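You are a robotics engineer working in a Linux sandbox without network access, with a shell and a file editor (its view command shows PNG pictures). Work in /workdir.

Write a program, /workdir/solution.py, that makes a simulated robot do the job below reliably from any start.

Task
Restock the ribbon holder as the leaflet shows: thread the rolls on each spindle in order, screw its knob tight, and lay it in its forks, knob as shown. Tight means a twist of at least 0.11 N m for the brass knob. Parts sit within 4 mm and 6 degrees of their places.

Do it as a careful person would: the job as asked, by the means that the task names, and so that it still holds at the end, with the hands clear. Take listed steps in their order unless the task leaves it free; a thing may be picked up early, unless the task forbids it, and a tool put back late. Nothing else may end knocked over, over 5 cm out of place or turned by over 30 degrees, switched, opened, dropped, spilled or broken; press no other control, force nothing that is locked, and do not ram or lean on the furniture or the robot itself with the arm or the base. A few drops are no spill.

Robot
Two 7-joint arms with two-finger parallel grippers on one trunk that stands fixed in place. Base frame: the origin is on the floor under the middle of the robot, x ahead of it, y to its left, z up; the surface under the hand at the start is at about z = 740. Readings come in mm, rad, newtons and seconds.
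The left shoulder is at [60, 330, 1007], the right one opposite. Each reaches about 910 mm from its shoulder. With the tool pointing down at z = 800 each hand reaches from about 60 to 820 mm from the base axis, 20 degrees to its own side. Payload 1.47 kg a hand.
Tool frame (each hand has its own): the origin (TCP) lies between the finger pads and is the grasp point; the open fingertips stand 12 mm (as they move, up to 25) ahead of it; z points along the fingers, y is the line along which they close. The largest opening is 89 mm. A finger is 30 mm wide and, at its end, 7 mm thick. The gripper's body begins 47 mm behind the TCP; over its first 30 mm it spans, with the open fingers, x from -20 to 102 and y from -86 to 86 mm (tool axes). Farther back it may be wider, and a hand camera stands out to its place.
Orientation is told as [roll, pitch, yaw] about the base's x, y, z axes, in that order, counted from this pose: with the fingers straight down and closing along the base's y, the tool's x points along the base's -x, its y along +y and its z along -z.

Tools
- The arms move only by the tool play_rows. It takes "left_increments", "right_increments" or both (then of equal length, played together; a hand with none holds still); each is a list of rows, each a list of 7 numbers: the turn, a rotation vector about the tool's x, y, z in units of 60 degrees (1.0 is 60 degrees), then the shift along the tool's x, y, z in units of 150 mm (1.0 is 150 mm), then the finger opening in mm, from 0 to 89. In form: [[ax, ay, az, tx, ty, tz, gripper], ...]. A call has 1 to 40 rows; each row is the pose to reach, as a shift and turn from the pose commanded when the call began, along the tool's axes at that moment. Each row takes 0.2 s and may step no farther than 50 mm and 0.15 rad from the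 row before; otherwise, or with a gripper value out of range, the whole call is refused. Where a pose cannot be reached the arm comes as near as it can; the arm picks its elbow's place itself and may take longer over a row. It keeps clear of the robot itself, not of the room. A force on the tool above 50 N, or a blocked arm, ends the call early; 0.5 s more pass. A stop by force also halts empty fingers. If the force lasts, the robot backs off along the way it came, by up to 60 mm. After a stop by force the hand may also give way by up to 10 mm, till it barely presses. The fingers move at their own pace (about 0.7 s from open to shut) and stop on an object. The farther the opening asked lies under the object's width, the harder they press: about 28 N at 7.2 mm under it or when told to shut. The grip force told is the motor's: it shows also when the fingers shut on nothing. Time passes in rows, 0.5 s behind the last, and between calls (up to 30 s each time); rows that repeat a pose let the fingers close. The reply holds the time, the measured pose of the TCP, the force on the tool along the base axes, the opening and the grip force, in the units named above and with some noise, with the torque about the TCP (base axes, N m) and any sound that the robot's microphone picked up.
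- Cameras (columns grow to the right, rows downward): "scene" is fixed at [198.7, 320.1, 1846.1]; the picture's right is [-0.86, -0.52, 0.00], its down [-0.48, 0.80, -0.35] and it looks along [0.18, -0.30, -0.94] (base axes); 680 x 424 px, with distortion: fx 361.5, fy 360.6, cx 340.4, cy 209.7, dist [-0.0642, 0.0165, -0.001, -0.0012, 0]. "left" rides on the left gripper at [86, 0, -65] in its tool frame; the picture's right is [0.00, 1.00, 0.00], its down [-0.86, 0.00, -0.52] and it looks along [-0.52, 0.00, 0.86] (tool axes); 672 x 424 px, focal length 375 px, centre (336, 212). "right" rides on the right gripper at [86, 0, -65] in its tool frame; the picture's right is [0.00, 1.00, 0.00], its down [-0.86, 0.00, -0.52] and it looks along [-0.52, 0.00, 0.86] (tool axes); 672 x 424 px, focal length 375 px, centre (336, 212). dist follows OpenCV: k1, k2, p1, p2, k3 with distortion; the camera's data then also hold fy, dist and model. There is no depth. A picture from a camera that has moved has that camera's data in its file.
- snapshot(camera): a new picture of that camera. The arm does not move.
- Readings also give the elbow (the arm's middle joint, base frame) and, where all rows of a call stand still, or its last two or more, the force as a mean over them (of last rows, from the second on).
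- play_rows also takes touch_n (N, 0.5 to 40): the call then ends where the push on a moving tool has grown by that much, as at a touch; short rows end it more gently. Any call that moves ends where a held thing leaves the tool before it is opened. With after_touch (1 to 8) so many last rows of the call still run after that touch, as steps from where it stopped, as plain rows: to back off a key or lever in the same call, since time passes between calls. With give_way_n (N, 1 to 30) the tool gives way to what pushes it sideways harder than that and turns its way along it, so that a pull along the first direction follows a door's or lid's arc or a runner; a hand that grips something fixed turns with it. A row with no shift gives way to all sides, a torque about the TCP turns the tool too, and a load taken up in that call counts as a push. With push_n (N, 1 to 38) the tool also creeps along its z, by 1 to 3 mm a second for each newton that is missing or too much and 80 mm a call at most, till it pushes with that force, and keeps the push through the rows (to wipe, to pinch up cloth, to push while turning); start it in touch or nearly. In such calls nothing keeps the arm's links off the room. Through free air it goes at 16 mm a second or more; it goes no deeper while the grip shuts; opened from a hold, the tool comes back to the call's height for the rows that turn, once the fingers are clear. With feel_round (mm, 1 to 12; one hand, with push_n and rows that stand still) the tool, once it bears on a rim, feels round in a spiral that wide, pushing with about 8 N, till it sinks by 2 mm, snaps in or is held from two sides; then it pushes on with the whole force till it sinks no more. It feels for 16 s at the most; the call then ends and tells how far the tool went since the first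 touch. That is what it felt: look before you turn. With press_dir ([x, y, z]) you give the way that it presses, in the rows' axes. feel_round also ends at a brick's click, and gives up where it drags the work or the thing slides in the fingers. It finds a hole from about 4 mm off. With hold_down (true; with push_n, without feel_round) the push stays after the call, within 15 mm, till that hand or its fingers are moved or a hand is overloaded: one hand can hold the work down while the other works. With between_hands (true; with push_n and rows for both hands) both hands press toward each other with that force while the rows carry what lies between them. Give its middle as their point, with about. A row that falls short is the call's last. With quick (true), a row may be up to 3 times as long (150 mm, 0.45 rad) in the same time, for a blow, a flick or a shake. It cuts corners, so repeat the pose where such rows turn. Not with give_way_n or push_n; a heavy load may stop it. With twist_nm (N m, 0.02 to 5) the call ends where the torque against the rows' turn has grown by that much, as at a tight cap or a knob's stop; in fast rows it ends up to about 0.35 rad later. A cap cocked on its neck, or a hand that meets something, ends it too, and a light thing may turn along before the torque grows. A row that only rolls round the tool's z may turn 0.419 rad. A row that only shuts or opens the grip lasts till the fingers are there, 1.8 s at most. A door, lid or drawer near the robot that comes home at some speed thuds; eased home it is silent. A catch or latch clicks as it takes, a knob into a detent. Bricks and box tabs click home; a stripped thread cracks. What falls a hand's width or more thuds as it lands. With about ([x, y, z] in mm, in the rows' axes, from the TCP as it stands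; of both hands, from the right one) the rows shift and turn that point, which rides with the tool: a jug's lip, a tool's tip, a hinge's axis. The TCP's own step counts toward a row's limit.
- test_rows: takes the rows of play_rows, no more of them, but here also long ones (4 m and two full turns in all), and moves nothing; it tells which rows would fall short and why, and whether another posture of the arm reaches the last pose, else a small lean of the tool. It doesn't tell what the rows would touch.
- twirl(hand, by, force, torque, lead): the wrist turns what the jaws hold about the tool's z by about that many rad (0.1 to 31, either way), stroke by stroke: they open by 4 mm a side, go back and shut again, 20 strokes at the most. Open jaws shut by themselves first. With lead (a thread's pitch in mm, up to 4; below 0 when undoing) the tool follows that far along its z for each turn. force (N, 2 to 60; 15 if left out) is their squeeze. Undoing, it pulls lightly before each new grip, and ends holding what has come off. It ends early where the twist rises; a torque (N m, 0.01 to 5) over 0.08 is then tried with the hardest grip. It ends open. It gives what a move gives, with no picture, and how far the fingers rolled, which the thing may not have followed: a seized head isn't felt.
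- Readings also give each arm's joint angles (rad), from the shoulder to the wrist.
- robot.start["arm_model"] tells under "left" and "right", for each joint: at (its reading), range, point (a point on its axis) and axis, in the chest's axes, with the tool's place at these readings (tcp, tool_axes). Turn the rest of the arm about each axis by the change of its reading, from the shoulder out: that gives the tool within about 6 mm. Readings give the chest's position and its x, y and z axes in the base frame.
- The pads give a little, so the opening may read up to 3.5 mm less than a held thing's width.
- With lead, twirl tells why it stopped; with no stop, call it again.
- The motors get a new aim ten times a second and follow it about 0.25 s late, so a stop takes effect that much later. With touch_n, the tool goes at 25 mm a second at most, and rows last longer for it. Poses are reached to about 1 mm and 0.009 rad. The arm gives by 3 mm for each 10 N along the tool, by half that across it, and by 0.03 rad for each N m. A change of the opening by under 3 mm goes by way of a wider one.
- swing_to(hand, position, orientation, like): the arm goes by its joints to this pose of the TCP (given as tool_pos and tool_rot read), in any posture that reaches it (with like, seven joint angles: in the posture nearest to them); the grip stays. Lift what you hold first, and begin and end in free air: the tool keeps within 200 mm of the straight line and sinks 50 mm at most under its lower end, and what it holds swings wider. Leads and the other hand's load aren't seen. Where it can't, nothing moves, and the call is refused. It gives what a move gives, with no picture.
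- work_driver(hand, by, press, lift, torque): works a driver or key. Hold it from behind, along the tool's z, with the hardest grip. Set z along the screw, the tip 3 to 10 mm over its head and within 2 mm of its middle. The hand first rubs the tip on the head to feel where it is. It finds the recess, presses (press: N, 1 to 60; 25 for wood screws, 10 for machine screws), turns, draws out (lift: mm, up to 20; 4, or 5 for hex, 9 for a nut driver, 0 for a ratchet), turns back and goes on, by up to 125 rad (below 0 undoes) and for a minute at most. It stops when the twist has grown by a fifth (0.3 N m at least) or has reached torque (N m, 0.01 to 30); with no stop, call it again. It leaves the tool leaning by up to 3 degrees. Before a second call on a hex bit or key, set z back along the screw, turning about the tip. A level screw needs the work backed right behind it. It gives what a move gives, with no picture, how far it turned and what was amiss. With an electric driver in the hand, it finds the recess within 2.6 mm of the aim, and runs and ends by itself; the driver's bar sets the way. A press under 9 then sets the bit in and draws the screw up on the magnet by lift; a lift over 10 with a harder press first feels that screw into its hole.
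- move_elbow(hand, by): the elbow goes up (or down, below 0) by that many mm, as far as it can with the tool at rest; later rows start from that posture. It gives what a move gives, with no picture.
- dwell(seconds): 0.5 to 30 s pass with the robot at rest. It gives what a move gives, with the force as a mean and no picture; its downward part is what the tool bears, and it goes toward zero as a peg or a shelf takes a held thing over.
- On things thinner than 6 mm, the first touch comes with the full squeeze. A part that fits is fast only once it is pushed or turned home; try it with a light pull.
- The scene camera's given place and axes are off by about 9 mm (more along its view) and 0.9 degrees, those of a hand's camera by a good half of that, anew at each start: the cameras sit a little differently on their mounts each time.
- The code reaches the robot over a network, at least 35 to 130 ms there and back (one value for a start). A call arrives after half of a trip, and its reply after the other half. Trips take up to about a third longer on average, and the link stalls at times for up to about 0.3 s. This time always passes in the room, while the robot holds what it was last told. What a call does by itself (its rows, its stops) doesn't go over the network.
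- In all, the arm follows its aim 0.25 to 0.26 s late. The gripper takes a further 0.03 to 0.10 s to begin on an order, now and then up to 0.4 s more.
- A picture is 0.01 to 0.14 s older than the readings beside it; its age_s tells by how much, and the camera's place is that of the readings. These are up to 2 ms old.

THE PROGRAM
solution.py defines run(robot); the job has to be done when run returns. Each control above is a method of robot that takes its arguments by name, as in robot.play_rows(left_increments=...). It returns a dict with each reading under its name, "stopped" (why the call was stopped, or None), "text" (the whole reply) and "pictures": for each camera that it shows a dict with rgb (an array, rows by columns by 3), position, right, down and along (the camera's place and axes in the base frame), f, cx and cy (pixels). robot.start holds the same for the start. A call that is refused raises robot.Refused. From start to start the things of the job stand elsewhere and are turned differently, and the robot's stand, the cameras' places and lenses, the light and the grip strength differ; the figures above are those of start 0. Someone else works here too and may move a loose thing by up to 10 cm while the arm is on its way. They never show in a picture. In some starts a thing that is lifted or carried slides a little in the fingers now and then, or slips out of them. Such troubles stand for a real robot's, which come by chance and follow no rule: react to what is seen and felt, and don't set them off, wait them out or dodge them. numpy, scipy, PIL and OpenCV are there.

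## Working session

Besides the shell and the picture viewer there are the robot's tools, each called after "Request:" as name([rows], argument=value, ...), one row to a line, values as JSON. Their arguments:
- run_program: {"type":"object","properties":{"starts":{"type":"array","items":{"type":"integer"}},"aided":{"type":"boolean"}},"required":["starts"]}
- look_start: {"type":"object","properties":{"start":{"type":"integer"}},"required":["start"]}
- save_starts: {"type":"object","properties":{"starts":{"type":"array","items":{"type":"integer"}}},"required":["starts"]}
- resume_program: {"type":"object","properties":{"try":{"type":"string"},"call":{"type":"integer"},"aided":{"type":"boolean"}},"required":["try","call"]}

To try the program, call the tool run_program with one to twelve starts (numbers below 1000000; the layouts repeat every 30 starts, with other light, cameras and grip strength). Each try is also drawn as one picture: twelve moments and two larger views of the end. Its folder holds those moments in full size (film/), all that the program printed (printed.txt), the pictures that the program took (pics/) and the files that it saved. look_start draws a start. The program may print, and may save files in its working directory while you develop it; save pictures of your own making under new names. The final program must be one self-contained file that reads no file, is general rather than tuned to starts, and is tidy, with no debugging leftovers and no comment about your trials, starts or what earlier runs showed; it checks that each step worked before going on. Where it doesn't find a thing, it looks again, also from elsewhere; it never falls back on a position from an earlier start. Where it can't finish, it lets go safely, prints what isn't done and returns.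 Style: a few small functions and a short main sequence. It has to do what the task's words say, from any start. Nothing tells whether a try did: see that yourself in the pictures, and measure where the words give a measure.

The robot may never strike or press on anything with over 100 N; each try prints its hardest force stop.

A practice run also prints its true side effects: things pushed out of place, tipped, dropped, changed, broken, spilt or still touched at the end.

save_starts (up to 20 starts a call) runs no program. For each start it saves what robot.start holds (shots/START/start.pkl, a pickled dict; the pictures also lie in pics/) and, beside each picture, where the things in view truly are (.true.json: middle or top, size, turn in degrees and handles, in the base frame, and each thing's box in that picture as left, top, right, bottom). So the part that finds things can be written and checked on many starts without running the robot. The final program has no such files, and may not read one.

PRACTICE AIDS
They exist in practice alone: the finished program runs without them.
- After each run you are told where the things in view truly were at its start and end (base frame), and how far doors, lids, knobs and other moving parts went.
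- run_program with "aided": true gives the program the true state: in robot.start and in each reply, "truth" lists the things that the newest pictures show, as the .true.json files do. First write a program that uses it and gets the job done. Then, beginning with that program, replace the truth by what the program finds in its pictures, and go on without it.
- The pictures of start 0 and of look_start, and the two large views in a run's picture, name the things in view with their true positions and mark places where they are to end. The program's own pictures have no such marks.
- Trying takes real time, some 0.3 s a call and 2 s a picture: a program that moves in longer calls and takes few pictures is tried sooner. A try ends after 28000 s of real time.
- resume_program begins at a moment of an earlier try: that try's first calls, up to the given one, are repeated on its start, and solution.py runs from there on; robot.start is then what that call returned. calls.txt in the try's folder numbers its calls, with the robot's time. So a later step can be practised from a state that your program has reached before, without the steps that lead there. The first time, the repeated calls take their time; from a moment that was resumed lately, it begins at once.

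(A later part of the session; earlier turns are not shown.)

```bash
cd /workdir; cat src/c_parts.py src/d_bench.py
```

```text
# ---------------------------------------------------------------- the parts

TABLE = 740.0
# The leaflet's rolls from the hex head on; colours are shares of a roll's white core.
NARROW = {"red": (0.75, 0.19, 0.24), "orange": (0.92, 0.50, 0.20), "yellow": (0.94, 0.89, 0.21),
          "green": (0.22, 0.61, 0.33), "blue": (0.21, 0.38, 0.84), "purple": (0.46, 0.27, 0.73),
          "white": (0.95, 0.98, 1.00)}
WIDE = {"pink": (0.95, 0.60, 0.79), "teal": (0.16, 0.63, 0.67), "black": (0.19, 0.20, 0.22),
        "gold": (0.74, 0.62, 0.32), "brown": (0.40, 0.27, 0.22)}
RIBBONS = {**NARROW, **WIDE}
COLOURS = {**RIBBONS, "knob": (0.85, 0.68, 0.22), "spindle": (0.5, 0.5, 0.52), "table": (0.82, 0.76, 0.64)}
# Each part as cylinders along its z: radius, from, to.
SHAPES = {**{name: [(26, 0, 19.6)] for name in NARROW}, **{name: [(29, 0, 27.8)] for name in WIDE},
          "knob": [(14, 0, 3), (7.5, 3, 21), (16, 21, 33)],
          "spindle": [(22, 0, 7), (7.5, 7, 25), (14, 25, 28), (7, 28, 173), (4, 173, 183)]}
COLLAR, SHOULDER, TIP = 28, 172.3, 183
FLAT = (9, 9, 0, 0, 0, 0)


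class Part:
    def __init__(self, name, pose=None, shape=None):
        self.name, self.pose, self.lost, self.loose = name, pose, pose is None, True
        self.dropped = False
        self.kind = "roll" if name in RIBBONS else name
        self.shape = shape or SHAPES[name]
        self.height = self.shape[-1][2]
        self.width = 14 if name == "spindle" else 2 * max(radius for radius, _, _ in self.shape)

    @property
    def standing(self):
        return self.pose[2, 2] > 0.95

    @property
    def middle(self):
        return place(self.pose, self.height / 2 * Z)

    def solids(self, pose=None, inset=0):
        """Points on each of its cylinders."""
        pose = self.pose if pose is None else pose
        return [place(pose, np.vstack([circle(r, z, int(r * 0.7) + 2)
                                       for z in np.linspace(low + inset, high - inset, int((high - low) / 11) + 2)
                                       for r in np.arange(radius - inset, 2.5, -14)]))
                for radius, low, high in self.shape]

    def rests(self):
        """The poses in which it can rest on the table, standing first."""
        lean, z = {"knob": (87, 15), "spindle": (94.5, 20.5)}.get(self.name, (90, self.width / 2))
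        lying = frame([0 if self.name == "spindle" else -self.height / 2, 0, z], turn(Y, lean))
        return [frame(), lying] + [frame(self.height * Z, turn(Y, 180))] * (self.name == "knob")


class Assembly(Part):
    """A spindle with its rolls and its knob on; its bands are their colours, radii and places along it."""

    def __init__(self, rolls, pose):
        radius, pitch = rolls[0].width / 2, rolls[0].height
        knob = [(r, low + SHOULDER, high + SHOULDER) for r, low, high in SHAPES["knob"]]
        super().__init__("assembly", pose, SHAPES["spindle"][:3] + [(radius, COLLAR, SHOULDER)] + knob)
        self.play, self.gap = SHOULDER - COLLAR - pitch * len(rolls), 0
        self.bands = [(roll.name, radius, COLLAR + (k + share) * pitch) for k, roll in enumerate(rolls)
                      for share in (0.2, 0.8) if roll.name not in ("white", "black")]
        self.bands += [("knob", 16, SHOULDER + z) for z in (23, 31)]


def height(name):
    return SHAPES[name][-1][2]


def hex_edges():
    flats = [turn(Z, angle) for angle in range(30, 390, 60)]
    return np.array([[*axes @ [20, y, 7], *axes @ X, 0] for axes in flats for y in np.linspace(-9, 9, 8)])


def outline(name):
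    """The edges by which a part is located, and the feature that falls across them."""
    if name == "knob":
        return np.r_[round_edge(15.5, 32.5, facing=-1), round_edge(14, 0, facing=1)], brassiness
    if name == "assembly":
        return np.r_[round_edge(14, SHOULDER + 3), round_edge(14, SHOULDER, facing=1)], brassiness
    if name == "spindle":
        return hex_edges(), darkness
    second = round_edge(26, height(name), facing=-1) if name == "white" else round_edge(12.25, height(name))
    return np.r_[round_edge(7.8, height(name), inward=True), second], lightness


def best_trace(views, name, guesses, slack):
    """The best fit of a part's outline from several first guesses, with the share of it that lies on an edge."""
    return max((trace(views, guess, *outline(name), slack, (4, 3, 2, 1.5, 1)) for guess in guesses),
               key=lambda fit: fit[1])


def shade_of(view, name):
    """The tint that a colour has in this camera."""
    return view.arm.table_tint + tint(200 * np.array(COLOURS[name])) - tint(200 * np.array(COLOURS["table"]))


def shows(view, points, name, rather_than):
    """Whether most of these points look more like one colour than like another."""
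    tints = tint(view.sample(points[None])[0])
    lead = norm(tints - shade_of(view, rather_than), axis=1) - norm(tints - shade_of(view, name), axis=1)
    return np.sum(lead > 0) > max(np.sum(lead < 0), len(points) / 5)


def ribbon_colour(view, top):
    """Which roll has its upper face here, if any."""
    rings = view.sample(place(top, [circle(10, 0), circle(19, 0)]))
    if np.isnan(rings[0]).mean() > 0.2:
        return None
    core, ribbon = np.median(np.nan_to_num(rings), 1)
    misses = {name: norm(ribbon / (core + 1e-6) - colour) for name, colour in RIBBONS.items()}
    name = min(misses, key=misses.get)
    return name if misses[name] < 0.3 else None


def find_rolls(view, middle, half):
    """The rolls that lie flat on the table in one picture: their poses by colour."""
    grid = top_view(middle, half, TABLE + 24)
    light = lightness(view.sample(grid))
    ring = band_mean(light, 8.5, 11.5)
    spread = np.sqrt(np.maximum(band_mean(light ** 2, 8.5, 11.5) - ring ** 2, 0))
    rolls = {}
    for point in peaks(ring - spread - band_mean(light, 0, 5), grid, 0.25):
        name = ribbon_colour(view, frame(point))
        if name and name not in rolls:
            top = height(name) * Z
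            guess = frame(view.hit(point, TABLE + top[2]) - top)
            pose, share = trace([view], guess, *outline(name), (9, 9, 9, 0, 0, 0), (2, 1.5, 1))
            if share > 0.75:
                perched = pose[2, 3] > TABLE + 5 and norm(view.pose[:3, 3] - point) < 220
                rolls[name] = pose if perched else frame(view.hit(place(pose, top), TABLE + top[2]) - top)
    return rolls


def calibrate(arm, views, middle, half):
    """Finds how the camera sits on its mount from the rolls that its pictures show; returns their poses."""
    seen = [(view, name, place(pose, height(name) * Z)) for view in views
            for name, pose in find_rolls(view, middle, half).items()]
    names = sorted({name for _, name, _ in seen})
    if len(seen) - len(names) < 4:
        raise Mishap("too few rolls are in view")
    tops = np.array([np.median([top for _, n, top in seen if n == name], 0) for name in names])
    seen = [(view, names.index(name), view.project(top)) for view, name, top in seen]

    def misses(x):
        arm.mount = x[:6] * [4, 4, 4, 0.01, 0.01, 0.01]
        poses, points = {view: view.pose for view in views}, tops + x[6:].reshape(-1, 2) @ [X, Y]
        return np.r_[np.ravel([view.project(points[k], poses[view]) - pixel for view, k, pixel in seen]), 0.15 * x[:6]]

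    x = np.zeros(6 + 2 * len(names))
    for loss, scale in ("soft_l1", 1.0), ("cauchy", 0.25):
        x = least_squares(misses, x, loss=loss, f_scale=scale).x
    misses(x)
    return {name: frame([*(top[:2] + d), TABLE]) for name, top, d in zip(names, tops, x[6:].reshape(-1, 2))}


def likeness(view, name, known):
    """A map of how much each pixel looks like this part rather than the table; known solids count for less."""
    wanted = tint(200 * np.array(COLOURS[name])) - tint(200 * np.array(COLOURS["table"]))
    like = 2 * (tint(view.image) - view.arm.table_tint) @ wanted / (wanted @ wanted) - 0.4
    table = table_colours(view)
    shade = view.image / np.nanpercentile(table if np.isfinite(table).any() else view.image.reshape(-1, 3), 75, 0)
    if name == "knob":  # glare pales the brass, but brightens it
        like = np.maximum(like, -0.5) + np.maximum(shade[..., 1] - 1.03, 0) / 0.15
    if name == "spindle":
        like = np.maximum(like * (shade[..., 0] < 1), (0.55 - shade[..., 0]) / 0.15)
    return np.clip(like, 0, np.where(view.covered(known), 0.4 if name == "spindle" else 0.55, 1)).astype(np.float32)


def support(maps, points):
    """For each row of points, how far the maps agree that they lie inside the part."""
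    samples = np.concatenate([view.sample(points, image) for view, image in maps], 1)
    return np.nansum(samples, 1) / np.maximum(np.isfinite(samples).sum(1), min(len(maps), 1.5) * 0.9 * points.shape[1])


def spill(maps, solids):
    """How far the maps show the part just outside these solids."""
    rims = [image[view.covered(solids, 11) & ~view.covered(solids, 1)] for view, image in maps]
    return np.nan_to_num(np.nanmean(np.concatenate(rims)))


def fit_rest(maps, points, seed, yaws):
    """The place and yaw near a seed at which the points have the most support."""
    moves = np.unique(filled([-1] * 3, [1] * 3, 2) * [1, 1, 0.5 * (len(yaws) > 1)], axis=0)
    tries = np.array([[*seed[:2], yaw] for yaw in yaws]) + (0 if len(yaws) > 1 else 11 * moves)
    for size, keep in (8, 24), (5, 16), (3, 8), (2, 4), (1, 4), (1, 1):
        tries = (tries[:, None] + size * moves).reshape(-1, 3)
        axes = Rot.from_euler("z", tries[:, 2:], degrees=True).as_matrix()
        scores = support(maps, points @ axes.transpose(0, 2, 1) + (tries * [1, 1, 0] + TABLE * Z)[:, None])
        best = scores.reshape(-1, len(moves)).argmax(1) + np.arange(0, len(tries), len(moves))
        tries = tries[best[np.argsort(-scores[best])[:keep]]]
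    return scores.max(), frame([*tries[0, :2], TABLE], turn(Z, tries[0, 2]))


def find_part(views, part, known, spots):
    """Where a part rests, in any attitude, near one of the spots on the table; None if nowhere."""
    maps = [(view, likeness(view, part.name, known)) for view in views]
    core = np.r_[circle(8, 5, 6), circle(3, 12, 3)]
    coarse = np.concatenate([support(maps, chunk[:, None] + core) for chunk in np.array_split(spots, 4)])
    fits, favour = [], (0, 0.1) if part.name == "spindle" else (0.02 if part.dropped else 0.2, 0, 0)
    for seed in peaks(coarse, spots, 0.45, 25, 5):
        for k, rest in enumerate(part.rests()):
            solids = part.solids(rest, 1.2)
            points = np.vstack(solids[:3] if k == 0 else solids)
            half_turn = 90 if part.kind == "roll" else 180
            score, pose = fit_rest(maps, points, seed, range(-half_turn, half_turn, 8) if k == 1 else [0])
            if score > 0.68:
                slop = spill(maps, part.solids(pose @ rest)) if part.name == "knob" else 0
                fits.append((score + favour[k] - slop, pose @ rest))
    return max(fits, key=lambda fit: fit[0], default=(0, None))[1]


def hue_map(view, name):
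    """How much each pixel has this colour's hue, whatever its depth of colour."""
    grey = shade_of(view, "spindle")
    tints, wanted = tint(view.image) - grey, shade_of(view, name) - grey
    along = tints @ unit(wanted)
    across = norm(tints - along[..., None] * unit(wanted), axis=-1)
    return np.clip(np.minimum(4 * along / norm(wanted) - 1.6, 2 - 6 * across / (abs(along) + 0.1)), 0, 1)


def assembly_support(maps, whole, guesses):
    """For each guess (middle, then axis), how well each band's colour fills its outline and ends there."""
    middles, axes, scores = guesses[:, :3], guesses[:, 3:], []
    for view, images in maps:
        side = np.cross(axes, view.pose[:3, 3] - middles)
        side /= norm(side, axis=1, keepdims=True)
        front = np.cross(side, axes)
        ring = np.stack([a * side + np.sqrt(max(1 - a * a, 0)) * front for a in (-1.15, 1.15, -0.9, 0.9, -0.4, 0.4)], 1)
        for name, radius, z in whole.bands:
            samples = view.sample((middles + (z - whole.height / 2) * axes)[:, None] + radius * ring, images[name])
            scores.append(np.nan_to_num(samples, nan=0.3) @ [-0.2, -0.2, 0.25, 0.25, 0.25, 0.25])
    return np.mean(scores, 0)


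def find_assembly(views, whole, spots):
    """Where a full spindle lies or leans near these spots, by its sequence of colours; None if nowhere."""
    maps = [(view, {name: hue_map(view, name).astype(np.float32) for name, _, _ in whole.bands}) for view in views]
    random = np.random.default_rng(0)
    guesses = np.c_[random.choice(spots, 30000) + random.uniform(25, 100, (30000, 1)) * Z,
                    random.normal(size=(30000, 3)) * [1, 1, 0.15]]
    for spread in np.geomspace(14, 0.5, 20):
        guesses[:, 3:] /= norm(guesses[:, 3:], axis=1, keepdims=True)
        scores = assembly_support(maps, whole, guesses)
        best = guesses[np.argsort(-scores)[:60]]
        guesses = np.repeat(best, 40, 0) + spread * random.normal(size=(2400, 6)) * np.repeat([1, 0.015], 3)
    middle, axis = np.split(best.mean(0), 2)
    return frame(middle - whole.height / 2 * axis, upright(unit(axis))) if scores.max() > 0.45 else None


def stud_contrast(view, tip):
    """How much a spindle's bright stud stands out from what is round it, within 4 mm of this place."""
    light = lightness(view.sample(top_view(tip[:2], (20, 20), tip[2] - 8, 1.0)))
    contrast = band_mean(light, 0, 4, 1.0) - band_mean(light, 10, 15, 1.0)
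    return np.nan_to_num(contrast[17:24, 17:24]).max()


# ---------------------------------------------------------------- the bench
# Its frame lies on the table under the middle of the socket block, with x toward the holder.

BLOCK, PLATE = [(-32, -95, 0), (32, 95, 16)], [(75, -114, 0), (224, 114, 8)]
SOCKET_Y, SOCKET_FLOOR = 55, 4
FRONT_FORKS, BACK_FORKS = (110, 0, 56.5), (190, 0, 96.5)
FORK_Y, FORKS_MIDDLE = 84, 100.25  # the second is measured along a spindle, from its hex head
FIXTURES = np.array([BLOCK, PLATE, [(-9, -113, 0), (9, 113, 5)], [(141, -137, 0), (159, 137, 5)]]
                    + [[(x - 17, y - 3, 0), (x + 17, y + 3, z + 17)]
                       for x, _, z in (FRONT_FORKS, BACK_FORKS) for y in (-FORK_Y, FORK_Y)], float)
FRONT_EDGE, BACK_STRIP, HALF_WIDTH = -160, 385, 590
OFF_TABLE = np.array([[(FRONT_EDGE - 120, y, 0), (FRONT_EDGE, y + 200, 0)] for y in range(-700, 700, 200)], float)
LEAFLET = filled((0, -215, 0), (0, 215, 280), 16) @ turn(Y, 12).T


def plate_edges(low, high):
    """A plate's outline but for its screw tabs: upper edges where the side faces away, lower ones elsewhere."""
    middle, half, rows = np.add(low, high) * [0.5, 0.5, 0], np.subtract(high, low) / 2, []
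    for across, along in (X, Y), (Y, X):
        for offset in np.arange(3 - half @ along, half @ along - 2, 6):
            if across is X or abs(offset) > 18:
                rows += [[*middle + sign * across * half + offset * along + z * Z, *sign * across, facing]
                         for sign in (-1, 1) for z, facing in ((high[2], -1), (0, 1))]
    return np.array(rows)


def match(image, grid, boxes):
    """The score and frame at which boxes, turned by up to 30 degrees, best stand out in a top view."""
    fits = []
    for yaw in range(-30, 31, 3):
        points = (top_view((0, 0), (280, 280), 0, 4) @ turn(Z, yaw))[:, :, None, :2]
        out = np.maximum(boxes[:, 0, :2] - points, points - boxes[:, 1, :2]).max(-1).min(-1)
        inside, around = out < 0, abs(out - 14) < 10
        score = cv2.filter2D(image, -1, inside / inside.sum() - around / around.sum(), borderType=cv2.BORDER_REPLICATE)
        fits.append((score.max(), frame(grid[np.unravel_index(score.argmax(), score.shape)], turn(Z, yaw))))
    return max(fits, key=lambda fit: fit[0])


def spot_bench(view):
    """The bench's rough frame, from the dark pattern that block and holder make."""
    grid = top_view((600, 50), (400, 500), TABLE, 4)
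    dark = darkness(view.sample(grid + 10 * Z))
    score, pose = match(np.nan_to_num(dark - np.nanmedian(dark)), grid, FIXTURES[:2])
    if score < 0.25:
        raise Mishap("the holder isn't in view")
    return pose


def fit_bench(views, rough):
    edges = np.r_[plate_edges(*BLOCK), plate_edges(*PLATE)]
    fits = [trace(views, shifted(rough, offset), edges, darkness, (9, 9, 0, 0, 0, 0.1), (14, 6, 2, 1))
            for offset in [0 * X, *circle(15, 0, 6)]]
    pose, share = max(fits, key=lambda fit: fit[1])
    if share < 0.5:
        raise Mishap("the holder's outline isn't clear")
    return pose


def table_colours(view):
    return view.sample(place(view.arm.bench, top_view((50, 0), (200, 560), 0, 10))).reshape(-1, 3)


def find_leaflet(views, bench):
    """The frame of the leaflet's lower edge, from the patch of table that no picture shows."""
    local = top_view((360, 0), (200, 400), 0, 4)
    offs = np.array([norm(tint(view.sample(place(bench, local))) - view.arm.table_tint, axis=-1) for view in views])
    hidden = np.nan_to_num(np.clip(np.fmin.reduce(offs) / 0.05 - 1.2, 0, 1), nan=0.5)
    hidden[(local[..., 0] < PLATE[1][0] + 4) & (abs(local[..., 1]) < PLATE[1][1] + 4)] = 0.3
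    return bench @ match(hidden, local, np.array([[(0, -210), (70, 210)]]))[1]
```

```bash
cd /workdir; cat src/e_cell.py src/f_plan.py
```

```text
# ---------------------------------------------------------------- what is where

TRUNK = np.vstack([circle(60, z, 24) for z in range(740, 1000, 20)] + [filled((50, -200, 950), (50, 200, 1060), 25)])
# Viewpoints for the left arm, mirrored for the right: the bench's x and y, distance and heading.
SURVEY = [(60, 290, 500, 60), (20, 170, 320, 85), (80, 110, 330, 0), (20, 170, 320, -85), (60, 230, 500, -70)]
SWEEP = [(x, y, 380, heading) for x, heading in ((-70, 20), (200, -20)) for y in (60, 260, 460)]


class Cell:
    """The arms, the parts, and what else stands on the table."""

    def __init__(self, robot):
        self.arms = [Arm(robot, "left"), Arm(robot, "right")]
        self.parts = [Part(name) for name in [*RIBBONS, "knob", "knob", "spindle", "spindle"]]
        self.bench = self.leaflet = self.spots = None
        self.fixed, self.backdrop, self.surveys = TRUNK, [], 0

    def furnish(self, bench, leaflet):
        self.bench, self.leaflet = bench, leaflet
        back = filled((BACK_STRIP, -HALF_WIDTH, 0), (BACK_STRIP, HALF_WIDTH, 150), 25)
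        self.fixed = np.vstack([TRUNK, place(leaflet, LEAFLET), place(bench, back)]
                               + [place(bench, filled(*box)) for box in FIXTURES])
        self.backdrop = [*place(bench, corners(np.r_[FIXTURES, OFF_TABLE])), place(leaflet, LEAFLET),
                         place(leaflet, filled((0, -215, 0), (160, 215, 0), 99))]
        spots = place(bench, filled((FRONT_EDGE, -HALF_WIDTH, 0), (BACK_STRIP, HALF_WIDTH, 0), 5)[::2])
        ahead, aside, _ = place(inv(leaflet), spots).T
        self.spots = spots[(ahead < 0) | (abs(aside) > 215)]

    def solids(self, *but):
        left_out = [*but, *(arm.load for arm in self.arms)]
        return [solid for part in self.parts if not (part.lost or part in left_out) for solid in part.solids()]

    def obstacles(self, *but):
        return np.vstack([self.fixed, *self.solids(*but)])

    def loose(self, name):
        return [part for part in self.parts if part.name == name and part.loose]

    def nearest(self, name, point):
        return min(self.loose(name), key=lambda part: np.inf if part.pose is None else norm(part.middle - point))

    def arm_for(self, point):
        return min(self.arms, key=lambda arm: norm(arm.shoulder - point) + 60 * arm.parked)


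def viewpoint(arm, target, distance, heading):
    """A pose whose camera looks down at the target, leaning only as far as the arm's reach needs."""
    side = unit(np.cross(target - arm.shoulder, Z))
    for lean in range(0, 60, 4):
        axes = turn(side, lean) @ tool(heading, 31)
        pose = frame(target - axes @ (CAMERA + distance * ALONG), axes)
        back = -axes @ ALONG
        pose = shifted(pose, back * max(0, CLEAR_Z - pose[2, 3]) / back[2])
        if arm.stretch(pose) < 600:
            break
    return pose


def look_from(cell, arm, pose):
    travel(cell, arm, arm.within_reach(pose))
    return arm.look()


def look_at(cell, arm, target, distance, heading):
    return look_from(cell, arm, viewpoint(arm, target, distance, heading))


def look_round(cell, point, distance, offsets=((-30, -50, 0), (-30, 50, 0))):
    """Pictures of a point of the bench from several sides."""
    arm = cell.arm_for(place(cell.bench, point))
    return [look_at(cell, arm, place(arm.bench, point) + offset, distance, 0) for offset in offsets]


def tour(cell, arm, bench, stops):
    return [look_at(cell, arm, place(bench, [x, arm.sign * y, 20]), distance, arm.sign * heading)
            for x, y, distance, heading in stops]


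def survey(cell):
    """Calibrates each camera and finds the bench, the leaflet and the parts; a repeat looks from more places."""
    arm, stops = cell.arms[cell.surveys % 2], SURVEY + SWEEP * (cell.surveys > 0)
    cell.surveys += 1
    rough = spot_bench(look_at(cell, arm, np.array([600, 100 * arm.sign, TABLE + 10]), 560, 0))
    views = []
    for arm in cell.arms[::-1] if arm.side == "right" else cell.arms:
        own = tour(cell, arm, rough, stops)
        note_rolls(cell, calibrate(arm, own, place(rough, [80, 0, 0])[:2], (270, 540)))
        arm.bench = fit_bench(own, rough)
        arm.table_tint = np.nanmedian(tint(np.vstack([table_colours(view) for view in own])), 0)
        views += own
    if norm(difference(cell.arms[0].bench, cell.arms[1].bench)[:3]) > 5:
        raise Mishap("the cameras disagree on the holder's place")
    cell.furnish(cell.arms[0].bench, find_leaflet(views, cell.arms[0].bench))
    for part in cell.parts:
        if part.lost:
            locate(cell, part, views, cell.spots)


def note_rolls(cell, poses):
    for part in cell.parts:
        if part.loose and part.name in poses:
            part.pose, part.lost, part.dropped = poses[part.name], False, False


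def locate(cell, part, views, spots):
    """Finds a part near these spots of the table in new pictures, or marks it lost."""
    part.lost = True
    if part.kind == "roll":
        low, high = spots.min(0)[:2], spots.max(0)[:2]
        for view in views:
            note_rolls(cell, find_rolls(view, (low + high) / 2, (high - low) / 2 + 15))
    if part.lost and (part.kind != "roll" or part.dropped):
        pose = (find_assembly(views, part, spots) if part.kind == "assembly"
                else find_part(views, part, cell.backdrop + cell.solids(), spots))
        if pose is not None:
            part.pose, part.lost = pose, False
    return not part.lost


def near(cell, part, radius):
    return cell.spots[norm((cell.spots - part.middle)[:, :2], axis=1) < radius]


def seek(cell, part):
    """Looks for a lost part round its last place, then all over the table."""
    if part.pose is not None:
        target = near(cell, part, 300)[norm(near(cell, part, 300) - part.middle, axis=1).argmin()]
        arm = cell.arm_for(target)
        views = [look_at(cell, arm, target + [x, y, 0], 380, 0) for x, y in ((-70, 0), (40, 90), (40, -90))]
        if locate(cell, part, views, near(cell, part, 250)):
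            return
    part.dropped = True
    if not locate(cell, part, sum((tour(cell, arm, cell.bench, SWEEP) for arm in cell.arms), []), cell.spots):
        raise Unfinished(f"the {part.name} is nowhere to be seen")


# ---------------------------------------------------------------- planning

CLEAR_Z = 985  # at this height the fingers pass over a standing spindle
# For each kind of part: the height on it of the fingers' lowest corner, how far the fingertips reach
# past its axis, and the tilts of the hand, best first, with which it can be put in place.
GRIPS = {"roll": (3, 12, (35, 45, 25, 55, 70, 85)), "knob": (18, 8, (0,)), "spindle": (120, 6, (0, 12)),
         "assembly": (83, 16, (80, 90, 72))}
UPRIGHT_TILTS, TURNING_TILTS = (35, 0, 50, 20, 65, 80), (-120, -110, -90)  # for setting it upright, or on its side


def grip_pose(part, tilt):
    """The tool's pose in the frame of the part that it holds."""
    low, past, _ = GRIPS[part.kind]
    axes, sine = tool(0, tilt), np.sin(np.radians(tilt))
    z = low + 15 * abs(sine) if abs(tilt) <= 90 else part.height - 2 - 15 * abs(sine)
    return frame([past * sine, 0, z] - axes[:, 2] * finger_reach(part.width), axes)


def opening_for(part):
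    return 56 if part.name == "spindle" else part.width + 16


def clearance(pose, boxes, obstacles):
    local = (obstacles - pose[:3, 3]) @ pose[:3, :3]
    local = local[np.all((local > boxes.min((0, 1)) - 30) & (local < boxes.max((0, 1)) + 30), 1), None]
    outside = np.maximum(np.maximum(boxes[:, 0] - local, local - boxes[:, 1]), 0)
    return norm(outside, axis=-1).min(initial=30)


def room_at(arm, pose, boxes, obstacles):
    """The least distance from hand or wrist to an obstacle."""
    tall = obstacles[obstacles[:, 2] > arm.wrists(pose)[:, 2].min() - WRIST_RADIUS - 30, None]
    return min(clearance(pose, boxes, obstacles), norm(tall - arm.wrists(pose), axis=-1).min(initial=99) - WRIST_RADIUS)


def cost(arm, pose, lift, boxes, obstacles):
    """How awkward it is to bring the hand down from this lift to a pose; infinite if it can't be done."""
    stretches = [arm.stretch(shifted(pose, z * Z)) for z in (0, lift)]
    _, bearing, _, _, _, roll = arm.polar(pose)
    if max(stretches) > MOST_STRETCH or min(stretches) < 260 or abs(roll) > 150:
        return np.inf
    room = room_at(arm, pose, boxes, obstacles)
    if room < 2 or place(pose, corners(boxes))[..., 2].min() < TABLE + 1:
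        return np.inf
    swing = norm(difference(arm.pose, pose)[3:])
    return ((max(max(stretches) - 560, 0) / 35) ** 2 + (max(360 - min(stretches), 0) / 50) ** 2
            + (12 / room) ** 2 + (roll / 100) ** 4 + (max(-arm.sign * bearing, 0) / 52) ** 8 + 0.1 * swing)


def best_spin(arm, part, pose, grip, lift, obstacles, step=10):
    """The cost and tool pose of the best way round to hold a part that has this pose."""
    boxes = gripper_boxes(opening_for(part))
    options = [spun(pose, spin) @ grip for spin in range(0, 360, step)]
    return min(((cost(arm, option, lift, boxes, obstacles), option) for option in options), key=lambda pair: pair[0])


def plan_grasp(cell, part, start, goal, tilts=None, nudge=(0, 0)):
    """The arm, grip and tool pose with which a part is best taken from a pose to a goal, or None.
    The nudge moves the grip along the part and back from it."""
    here, there, plans = cell.obstacles(part), cell.obstacles(part, *goal.beside), []
    for arm in cell.arms:
        for rank, tilt in enumerate(tilts or GRIPS[part.kind][2]):
            grip = frame(nudge[0] * Z) @ grip_pose(part, tilt) @ frame(-nudge[1] * Z)
            put = best_spin(arm, part, cell.bench @ goal.pose, grip, goal.lift, there)[0]
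            pick, pose = best_spin(arm, part, start, grip, 25, here) if put < np.inf else (np.inf, None)
            if pick < np.inf:
                plans.append((pick + put + 0.6 * rank + 1.2 * arm.parked + 3 * arm.balks, arm, grip, pose))
    return min(plans, key=lambda plan: plan[0])[1:] if plans else None


class Goal:
    """A part's pose in the bench frame, the lift from which it is lowered there, and the parts that it joins."""

    def __init__(self, pose, lift=25, beside=()):
        self.pose, self.lift, self.beside = pose, lift, beside


def free_places(cell, part, toward):
    """Goals on bare table, the nearest to a point first."""
    spots = filled((FRONT_EDGE + 55, -400, 0), (200, 400, 0), 50)[::2]
    obstacles = place(inv(cell.bench), cell.obstacles(part))[:, :2]
    free = [spot for spot in spots if norm(obstacles - spot[:2], axis=1).min() > 50]
    return [Goal(frame(spot)) for spot in sorted(free, key=lambda spot: norm(place(cell.bench, spot) - toward))]


def plan_direct(cell, part, start, goal):
    """The arm and grip for a part that can't be set down on the way."""
    for nudge in [(0, 0)] + [(along, 8) for along in (0, -20, 20, -40, 40)] * (part.kind == "assembly"):
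        plan = plan_grasp(cell, part, start, goal, nudge=nudge)
        if plan:
            return plan[:2]
    raise Unfinished(f"no hand can get at the {part.name}")


def plan_fetch(cell, part, goal):
    """A grasp that leads to the goal, or else one that leads to a better place on the table, with that place:
    upright if that can be done, else on its side."""
    direct = plan_grasp(cell, part, part.pose, goal)
    if direct:
        return *direct, None
    spots = free_places(cell, part, [400, cell.bench[1, 3] / 2, TABLE])[:20]
    for spot in spots:
        if plan_grasp(cell, part, cell.bench @ spot.pose, goal):
            first = plan_grasp(cell, part, part.pose, spot, UPRIGHT_TILTS)
            if first:
                return *first, spot
    for pose in [] if part.standing else [spun(spot.pose, yaw) for spot in spots[:6] for yaw in (0, 90, -90)]:
        aside = Goal(shifted(pose @ part.rests()[1], 7 * Z))
        first = plan_grasp(cell, part, part.pose, aside, TURNING_TILTS)
        if first:
            return *first, aside
    part.lost = True
    raise Mishap(f"no hand can get at the {part.name}")


def travel(cell, arm, goal):
    """Takes the hand to a pose, once the other arm is out of the way."""
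    for other in cell.arms:
        if other is not arm and not other.parked:
            steer(cell, other, frame([230, other.sign * 640, 1100], tool(other.sign * 50, 0)))
            other.parked = True
    arm.parked = False
    steer(cell, arm, goal)


def steer(cell, arm, goal):
    if arm.askew and not arm.load and norm((goal - arm.pose)[:3, 3]) > 130:
        straighten(cell, arm)
    if not fly(cell, arm, goal):
        arm.balks += 1
        straighten(cell, arm)
        raise Mishap(f"the {arm.side} hand did not get where it was sent")


def straighten(cell, arm):
    """Raises the hand into free air and swings the joints to their plain posture, with the elbow on top."""
    ready = arm.unpolar(400, -15 * arm.sign, 170, 0, 0, 0)
    fly(cell, arm, ready)
    if arm.pose[2, 3] > ready[2, 3] - 60:
        arm.swing(ready, [0.26, -0.3, 0, 1.6, 0, 1.7, 0])


def fly(cell, arm, goal):
    """Takes the hand up, over everything and down to a pose; tells whether it got there."""
    boxes, obstacles = gripper_boxes(max(arm.gap, 0 if arm.load else arm.opening)), cell.obstacles()
    if arm.load:
        boxes = np.r_[boxes, [(solid.min(0), solid.max(0)) for solid in arm.load.solids(arm.in_hand)]]
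    routes = []
    for z in max(arm.pose[2, 3], goal[2, 3]) + np.arange(0, 270, 25):
        up, over = arm.within_reach(raised(arm.pose, z)), arm.within_reach(raised(goal, z))
        across = [arm.within_reach(pose) for pose in arm.arc(up, over, 36)]
        routes.append((min(room_at(arm, pose, boxes, obstacles) for pose in across), up, across))
        if routes[-1][0] > 24:
            break
    _, up, across = max(routes, key=lambda route: route[0])
    poses = [arm.pose]
    for pose in [up, *across, goal, goal]:
        poses += line(poses[-1], pose)
    return arm.play(poses[1:]) and norm(difference(arm.pose, goal) * [1, 1, 1, 100, 100, 100]) < 12
```

```bash
cd /workdir; cat src/g_hand.py src/h_job.py
```

```text
# ---------------------------------------------------------------- picking up and putting down

def approach(arm, part, pose):
    """The pose from which the hand closes in on a grasp."""
    if part.kind == "assembly":
        return pose @ frame(-55 * Z)
    return arm.within_reach(shifted(pose, (85 if part.kind == "spindle" else 55) * Z))


def close_looks(arm, part, pose):
    """The poses over a grasp from which the camera sees the part well, if there are any."""
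    if part.standing and part.kind == "roll" and pose[2, 2] < -0.5:
        return [approach(arm, part, pose)]
    if part.standing and pose[2, 2] < -0.97:
        return [shifted(raised(pose, CLEAR_Z), aside * pose[:3, 1]) for aside in (-45, 45)]
    return []


def confirm(cell, arm, part, pose):
    """Looks at a part from over its grasp, or else from farther off; tells whether it is still where it was."""
    middle, axis, arm.opening = part.middle, part.pose[:3, 2], opening_for(part)
    farther = [viewpoint(arm, middle * [1, 1, 0] + [-40, aside, TABLE], 300, 0) for aside in (-55, 55)]
    for stops in close_looks(arm, part, pose), farther:
        views = [look_from(cell, arm, stop) for stop in stops]
        if views and locate(cell, part, views, near(cell, part, 130)):
            break
    else:
        return False
    if part.kind == "spindle" and part.standing:
        guesses = [spun(part.pose, yaw) for yaw in range(0, 60, 10)]
        part.pose = best_trace(views, "spindle", guesses, (9, 9, 0, 0, 0, 0.3))[0]
    return norm(part.middle - middle) < 15 and part.pose[:3, 2] @ axis > 0.95


def reach_for(cell, arm, part, grip):
    """Brings the open fingers round a part, feeling the way in; returns the grasp and the pose before it."""
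    price, pose = best_spin(arm, part, part.pose, grip, 25, cell.obstacles(part))
    if price == np.inf:
        raise Mishap(f"there is no room round the {part.name}")
    arm.opening, start = opening_for(part), approach(arm, part, pose)
    travel(cell, arm, start)
    if arm.flipped:
        straighten(cell, arm)
        travel(cell, arm, start)
    part.lost = True
    if not arm.move(pose, 10, touch_n=5):
        arm.move(start, 15)
        raise Mishap(f"the fingers met something over the {part.name}")
    return pose, start


def take(cell, arm, part, grip):
    """Grasps a part and lifts it a little."""
    pose, start = reach_for(cell, arm, part, grip)
    if part.kind == "knob" and part.standing:
        centre, share = trace([arm.look()], pose @ inv(grip), *outline("knob"), FLAT)
        pose = centre @ grip if share > 0.4 else pose
    arm.settle(pose, tolerance=0.6 if part.kind == "knob" else 1.5)
    arm.grip(0)
    if not -5 < arm.gap - part.width < 2:
        arm.grip(opening_for(part))
        arm.move(start, 15)
        raise Mishap(f"the fingers did not close on the {part.name}")
    arm.load, arm.in_hand = part, inv(arm.pose) @ (part.pose if part.kind == "spindle" else pose @ inv(grip))
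    if part.kind == "spindle" and part.standing:
        head, share = trace([arm.look()], part.pose, *outline("spindle"), FLAT)
        arm.in_hand = inv(arm.pose) @ (head if share > 0.4 else part.pose)
    arm.move(shifted(arm.pose, 25 * Z), 8)


def check_hold(arm, slack):
    """Measures in a picture how the part sits in the fingers."""
    held = arm.pose @ arm.in_hand
    guesses = [held @ frame(slide * Z) for slide in ((0, -3, 3, -6, -9, -12) if slack[2] else [0])]
    pose, share = best_trace([arm.look()], arm.load.name, guesses, slack)
    if share < 0.35:
        raise Mishap(f"the {arm.load.name} has shifted in the fingers")
    arm.in_hand = inv(arm.pose) @ pose


def aim(cell, arm, goal, step=10):
    """The tool pose that best brings the held part to a goal."""
    price, pose = best_spin(arm, arm.load, arm.bench @ goal.pose, inv(arm.in_hand), goal.lift,
                            cell.obstacles(*goal.beside), step)
    if price == np.inf:
        raise Mishap(f"the {arm.load.name} can't be put in place as it is held")
    return pose


def release(arm, rise):
    part, arm.load = arm.load, None
    part.pose, part.lost = arm.pose @ arm.in_hand, False
    arm.grip(opening_for(part) - 2)
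    arm.move(arm.within_reach(shifted(arm.pose, rise * Z)), 25)


def put_down(cell, arm, goal):
    pose, part = aim(cell, arm, goal), arm.load
    travel(cell, arm, shifted(pose, goal.lift * Z))
    arm.move(shifted(pose, -2 * Z), 3, touch_n=3)
    release(arm, 70)
    part.pose, part.dropped = arm.bench @ goal.pose, not part.standing


def fetch(cell, part, goal):
    """Brings a part into a hand, held so that it can be put at the goal; returns that arm."""
    for _ in range(6):
        if part.lost:
            seek(cell, part)
        arm, grip, pose, stopover = plan_fetch(cell, part, goal)
        if confirm(cell, arm, part, pose):
            take(cell, arm, part, grip)
            if not stopover:
                return arm
            put_down(cell, arm, stopover)
    raise Mishap(f"the {part.name} could not be picked up")


def free_hands(cell):
    """Puts down what a hand still holds, and opens empty fingers."""
    for arm in cell.arms:
        for goal in free_places(cell, arm.load, arm.pose[:3, 3]) if arm.load else []:
            if arm.load and best_spin(arm, arm.load, arm.bench @ goal.pose, inv(arm.in_hand), goal.lift,
                                      cell.obstacles())[0] < np.inf:
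                put_down(cell, arm, goal)
        if not arm.load and arm.opening == 0:
            arm.grip(max(arm.gap + 10, 44))


def let_go(cell):
    """Leaves both hands empty and raised, as far as that can be done."""
    try:
        free_hands(cell)
    except Mishap as mishap:
        print("While letting go:", mishap)
    for arm in cell.arms:
        if not arm.load:
            arm.move(arm.within_reach(raised(arm.pose, CLEAR_Z)), 25)


def achieve(cell, step, *arguments):
    """Repeats a step that checks its own work until it has worked."""
    for arm in cell.arms:
        arm.balks = 0
    for attempt in range(5):
        try:
            if attempt:
                free_hands(cell)
            return step(cell, *arguments)
        except (Mishap, cell.arms[0].robot.Refused) as mishap:
            print(f"{step.__name__}: {mishap}")
    raise Unfinished(f"{step.__name__} failed again and again")


# ---------------------------------------------------------------- the job

class Stack:
    """One spindle's share of the job: its rolls, its socket and its forks, and the parts joined so far."""

    def __init__(self, names, socket_y, forks):
        self.names, self.socket, self.forks = list(names), np.array([0, socket_y, SOCKET_FLOOR]), np.array(forks)
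        self.parts, self.whole, self.turned = [], None, 0

    def at(self, z):
        return frame(self.socket + z * Z)

    @property
    def top(self):
        return COLLAR + sum(part.height for part in self.parts if part.kind == "roll")

    def add(self, cell, part, z):
        part.pose, part.lost, part.loose = cell.bench @ self.at(z), False, False
        self.parts.append(part)


def stands_in(cell, stack):
    """Whether two pictures show a spindle's stud upright over this socket."""
    tip = stack.socket + TIP * Z
    return all(stud_contrast(view, place(view.arm.bench, tip)) > 0.2 for view in look_round(cell, tip, 190))


def check_socket(cell, stack):
    """Notes a spindle that is seated already, in place of the one that the survey found least clearly."""
    if stands_in(cell, stack):
        stack.add(cell, cell.loose("spindle")[-1], 0)


def has_roll(view, stack, name):
    """Whether a picture from above shows this roll on the parts joined so far."""
    face = place(view.arm.bench @ stack.at(stack.top + height(name)), circle(19, 0))
    return shows(view, face, name, stack.parts[-1].name)


def has_knob(cell, stack):
    """Whether two pictures show a knob on the stud."""
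    head = stack.socket + np.vstack([circle(radius, SHOULDER + 30) for radius in (6, 10, 14)])
    return all(shows(view, place(view.arm.bench, head), "knob", stack.names[-1])
               for view in look_round(cell, head[0], 220))


def set_aside(cell, part):
    """Moves a part to bare table, well away from the sockets."""
    places = [goal for goal in free_places(cell, part, part.middle) if norm(goal.pose[:2, 3] / [95, 190]) > 1]
    goal = next((goal for goal in places if plan_grasp(cell, part, part.pose, goal)), None)
    if goal:
        put_down(cell, fetch(cell, part, goal), goal)


def insert_hex(arm, socket):
    """Feels for the socket's rim, dips one flat of the hex in, slides it to the wall, rights it and lowers it;
    tells whether it sank."""
    lead = max((socket[:3, :3] @ turn(Z, a) @ X for a in range(30, 390, 60)), key=lambda flat: flat @ arm.pose[:3, 1])
    rim = socket[:3, 3] + (BLOCK[1][2] - SOCKET_FLOOR) * Z

    def held(ahead, z, lean):
        tilt = turn(np.cross(Z, lead), lean)
        return frame(rim + lead * (20 + ahead) + z * Z - tilt @ lead * 20, tilt @ socket[:3, :3]) @ inv(arm.in_hand)

    arm.move(shifted(arm.pose, 12 * lead))
    arm.move(held(12, -4, 0), 2.5, touch_n=2)
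    arm.in_hand = arm.in_hand @ frame((rim - place(arm.pose, arm.in_hand[:3, 3])) * Z)
    arm.play(line(arm.pose, held(12, 10, 0)) + line(held(12, 10, 0), held(-5, 8, 11), 10))
    arm.settle(held(-5, 8, 11), arm.in_hand[:3, 3], 1)
    arm.move(held(-5, -6, 11), 1.5, touch_n=2)
    z = (place(arm.pose @ arm.in_hand, socket[:3, :3].T @ lead * 20) - rim)[2]
    arm.play([held(ahead, z, 11) for ahead in np.linspace(-3.5, 2, 5)]
             + [held(2, z, lean) for lean in np.linspace(11, 0, 9)] + [held(2, z - 1.5, 0), held(0, z - 2, 0)])
    arm.move(held(0, -15, 0), 2, touch_n=4)
    return (arm.pose @ arm.in_hand - socket)[2, 3] < 7


def seat_spindle(cell, stack):
    spindle, goal = cell.nearest("spindle", place(cell.bench, stack.socket)), Goal(stack.at(0), 42)
    if spindle.lost and stands_in(cell, stack):
        return stack.add(cell, spindle, 0)
    arm = fetch(cell, spindle, goal)
    pose = aim(cell, arm, goal, 60)
    travel(cell, arm, shifted(pose, goal.lift * Z))
    if not insert_hex(arm, pose @ arm.in_hand):
        arm.move(shifted(pose, goal.lift * Z), 10)
        raise Mishap("the hex head did not sink into its socket")
    release(arm, 95)
    if not stands_in(cell, stack):
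        spindle.lost = spindle.dropped = True
        raise Mishap("the spindle does not stand in its socket")
    stack.add(cell, spindle, 0)


def slide_on(cell, arm, stack, goal):
    """Lowers the held roll along the spindle as far as the hand has room; tells whether it went on."""
    hover = shifted(aim(cell, arm, goal), goal.lift * Z)
    shaft, boxes = np.vstack(stack.parts[0].solids()), gripper_boxes(opening_for(arm.load))[4:]
    depths = [d for d in np.linspace(0, goal.lift, 20) if clearance(shifted(hover, -d * Z), boxes, shaft) > 6]
    depth = max(depths, default=0)
    for offset in [np.zeros(3), *circle(2, 0, 4)]:
        arm.move(shifted(hover, offset))
        arm.settle(shifted(hover, offset), arm.in_hand[:3, 3], 0.8)
        arm.move(shifted(hover, offset - depth * Z), 5, touch_n=4)
        if place(inv(arm.bench @ stack.at(SHOULDER)) @ arm.pose, arm.in_hand[:3, 3])[2] < -8:
            return True
    arm.move(hover)
    return False


def thread_roll(cell, stack, name):
    roll, low = cell.loose(name)[0], max(stack.top + 1, TIP - 100)
    if roll.dropped and any(has_roll(view, stack, name) for view in look_round(cell, stack.socket + TIP * Z, 190)):
        return stack.add(cell, roll, stack.top)
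    goal = Goal(stack.at(low), TIP + 10 - low, stack.parts)
    arm = fetch(cell, roll, goal)
    travel(cell, arm, shifted(aim(cell, arm, goal), goal.lift * Z))
    check_hold(arm, (9, 9, 3, 0, 0, 0))
    if not slide_on(cell, arm, stack, goal):
        raise Mishap(f"the {name} roll does not go on the spindle")
    release(arm, CLEAR_Z - arm.pose[2, 3])
    if not has_roll(arm.look(), stack, name):
        roll.lost = roll.dropped = True
        raise Mishap(f"the {name} roll is not on the spindle")
    stack.add(cell, roll, stack.top)


def set_on_stud(arm, pose):
    """Feels for the stud's top with the knob's flange, then lowers the knob's hole on it; tells whether it sank."""
    def touch(offset):
        arm.move(shifted(arm.pose, max(pose[2, 3] + 8 - arm.pose[2, 3], 0) * Z))
        arm.move(shifted(pose, offset + 8 * Z))
        arm.settle(shifted(pose, offset + 8 * Z), arm.in_hand[:3, 3], 0.4)
        arm.move(shifted(arm.pose, -12 * Z), 1, touch_n=2.5)
        return arm.pose[2, 3]
    top = touch(8 * pose[:3, 1])
    return any(touch(offset) < top - 1.6 for offset in [np.zeros(3), *circle(1.5, 0, 6), *circle(3, 0, 8)])


def put_knob_on(cell, stack, knob):
    """Sets a knob on the stud; returns the arm that holds it there."""
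    goal = Goal(stack.at(TIP - 3), 12, stack.parts)
    arm = fetch(cell, knob, goal)
    travel(cell, arm, arm.within_reach(shifted(aim(cell, arm, goal), 55 * Z)))
    check_hold(arm, FLAT)
    pose = aim(cell, arm, goal)
    if not set_on_stud(arm, pose):
        arm.move(shifted(pose, 20 * Z))
        raise Mishap("the knob does not go on the stud")
    arm.load = None
    return arm


def reach_knob(cell, stack, knob):
    """Brings open fingers round a knob that is on the stud already; returns that arm."""
    goal = Goal(stack.at(SHOULDER + 3), 12, stack.parts)
    arm, grip = plan_direct(cell, knob, cell.bench @ goal.pose, goal)
    pose = best_spin(arm, knob, arm.bench @ goal.pose, grip, goal.lift, cell.obstacles(*stack.parts))[1]
    arm.opening, arm.in_hand = opening_for(knob), inv(grip)
    travel(cell, arm, approach(arm, knob, pose))
    if not arm.move(pose, 10, touch_n=4):
        raise Mishap("the fingers met something over the knob")
    arm.settle(pose)
    return arm


def screw_knob(cell, stack):
    knob = cell.nearest("knob", place(cell.bench, stack.socket + TIP * Z))
    arm = (reach_knob if knob.dropped and has_knob(cell, stack) else put_knob_on)(cell, stack, knob)
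    for _ in range(4):
        reply = arm.robot.twirl(hand=arm.side, by=25, lead=1.25, torque=0.16)
        arm.read(reply)
        stack.turned += reply["fingers rolled"]
        if arm.stopped:
            break
    knob.pose, knob.dropped = arm.pose @ arm.in_hand, True
    tight = "torque asked for" in str(arm.stopped) and stack.turned > 25  # a cocked knob jams in its first turns
    arm.grip(50)
    arm.move(arm.within_reach(shifted(arm.pose, 50 * Z)), 25)
    if not tight:
        raise Mishap("the knob did not come tight")
    stack.add(cell, knob, SHOULDER)
    stack.whole = Assembly(stack.parts[1:-1], cell.bench @ stack.at(0))
    cell.parts = [part for part in cell.parts if part not in stack.parts] + [stack.whole]


def close_gap(arm, whole):
    """Moves the open hand to the last roll of a spindle in its forks, and slides the rolls toward the hex head."""
    axis = whole.pose[:3, 2]
    pose = shifted(arm.pose, axis * ((place(whole.pose, (SHOULDER - 15) * Z) - arm.pose[:3, 3]) @ axis))
    if not arm.move(pose, 10, touch_n=4) or norm((arm.pose - pose)[:3, 3]) > 6:
        raise Mishap("the fingers did not get to the last roll")
    arm.settle(pose, tolerance=0.8)
    arm.grip(whole.width - 4)
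    arm.move(shifted(arm.pose, (1 - whole.gap) * axis), 1.5)
    arm.grip(whole.width + 14)
    whole.gap = 0


def check_slide(arm):
    """Measures how a full spindle sits in the fingers; a slide no larger than the picture's error counts by half."""
    before = arm.in_hand
    check_hold(arm, (2, 2, 9, 0, 0, 0))
    slide = difference(before, arm.in_hand)[2]
    if abs(slide) < 4:
        arm.in_hand = arm.in_hand @ frame(-slide / 2 * Z)


def lower_into_forks(arm, pose, lift):
    """Lowers the held spindle until it is borne; tells whether that is at the bottom of the forks."""
    for along in 0, 3, -3:
        hover = shifted(pose, lift * Z + along * (pose @ arm.in_hand)[:3, 2])
        arm.move(hover)
        arm.settle(hover, tolerance=0.8)
        arm.move(shifted(hover, -(lift + 10) * Z), 2, touch_n=6)
        if arm.pose[2, 3] < pose[2, 3] + 8:
            return True
    arm.move(hover)
    return False


def centre_in_forks(arm, pose):
    """Lifts the held spindle a little and sets it down again, until it lies midway between its forks."""
    axis = (pose @ arm.in_hand)[:3, 2]
    for _ in range(3):
        if abs((pose - arm.pose)[:3, 3] @ axis) < 0.6:
            return
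        arm.move(shifted(arm.pose, 6 * Z), 3)
        arm.settle(shifted(arm.pose, axis * ((pose - arm.pose)[:3, 3] @ axis)), tolerance=0.4)
        arm.move(shifted(arm.pose, -9 * Z), 1.5, touch_n=4)


def lies_in_forks(cell, stack, goal):
    """Whether pictures show the full spindle at its place; where they show it elsewhere, that is noted."""
    views = look_round(cell, stack.forks, 300, (0 * X, -120 * X))
    wanted, whole = views[0].arm.bench @ goal.pose, stack.whole
    if locate(cell, whole, views, near(cell, whole, 120)):
        ends = np.outer([COLLAR, SHOULDER], Z)
        off = place(whole.pose, ends) - place(wanted, ends)
        return np.all((off > [-7, -8, -22]) & (off < [7, 8, 9]))
    return False


def lay_spindle(cell, stack):
    whole, goal = stack.whole, Goal(frame(np.add(stack.forks, FORKS_MIDDLE * Y), turn(X, 90)), 30)
    if whole.lost and has_knob(cell, stack):
        whole.pose, whole.lost = cell.bench @ stack.at(0), False
    if whole.lost:
        seek(cell, whole)
    arm, grip = plan_direct(cell, whole, whole.pose, goal)
    whole.pose = arm.bench @ inv(cell.bench) @ whole.pose
    take(cell, arm, whole, grip)
    if whole.standing:  # lifted by a roll, the spindle sinks until its knob bears on the rolls
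        arm.in_hand, whole.gap = arm.in_hand @ frame(-whole.play * Z), whole.play
    travel(cell, arm, shifted(aim(cell, arm, goal, 5), goal.lift * Z))
    check_slide(arm)
    pose = aim(cell, arm, goal, 5)
    if not lower_into_forks(arm, pose, goal.lift):
        raise Mishap("the spindle does not sink into its forks")
    centre_in_forks(arm, pose)
    release(arm, 0)
    if whole.gap:
        close_gap(arm, whole)
    arm.move(shifted(arm.pose, 70 * Z), 25)
    if not lies_in_forks(cell, stack, goal):
        raise Mishap("the spindle does not lie in its forks")
    whole.loose = False


def plan_stacks(cell):
    """The two stacks, each at the socket on the side where its rolls lie."""
    narrow, wide = (np.mean([part.middle[1] for part in cell.parts if part.name in names and not part.lost])
                    for names in (NARROW, WIDE))
    side = SOCKET_Y if narrow > wide else -SOCKET_Y
    return [Stack(NARROW, side, FRONT_FORKS), Stack(WIDE, -side, BACK_FORKS)]


def restock(cell):
    achieve(cell, survey)
    stacks = plan_stacks(cell)
    for stack in stacks:
        achieve(cell, check_socket, stack)
    for part in cell.parts:
        if part.lost:
            achieve(cell, seek, part)
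    for knob in cell.loose("knob"):
        if any(norm(knob.pose[:3, 3] - place(cell.bench, stack.socket)) < 90 for stack in stacks):
            achieve(cell, set_aside, knob)
    for stack in stacks:
        if not stack.parts:
            achieve(cell, seat_spindle, stack)
    for stack in stacks:
        for name in stack.names:
            achieve(cell, thread_roll, stack, name)
        achieve(cell, screw_knob, stack)
        achieve(cell, lay_spindle, stack)


def run(robot):
    cell = Cell(robot)
    try:
        restock(cell)
    except Unfinished as reason:
        print(f"Stopped: {reason}. Not in place:", ", ".join(part.name for part in cell.parts if part.loose))
        let_go(cell)
```

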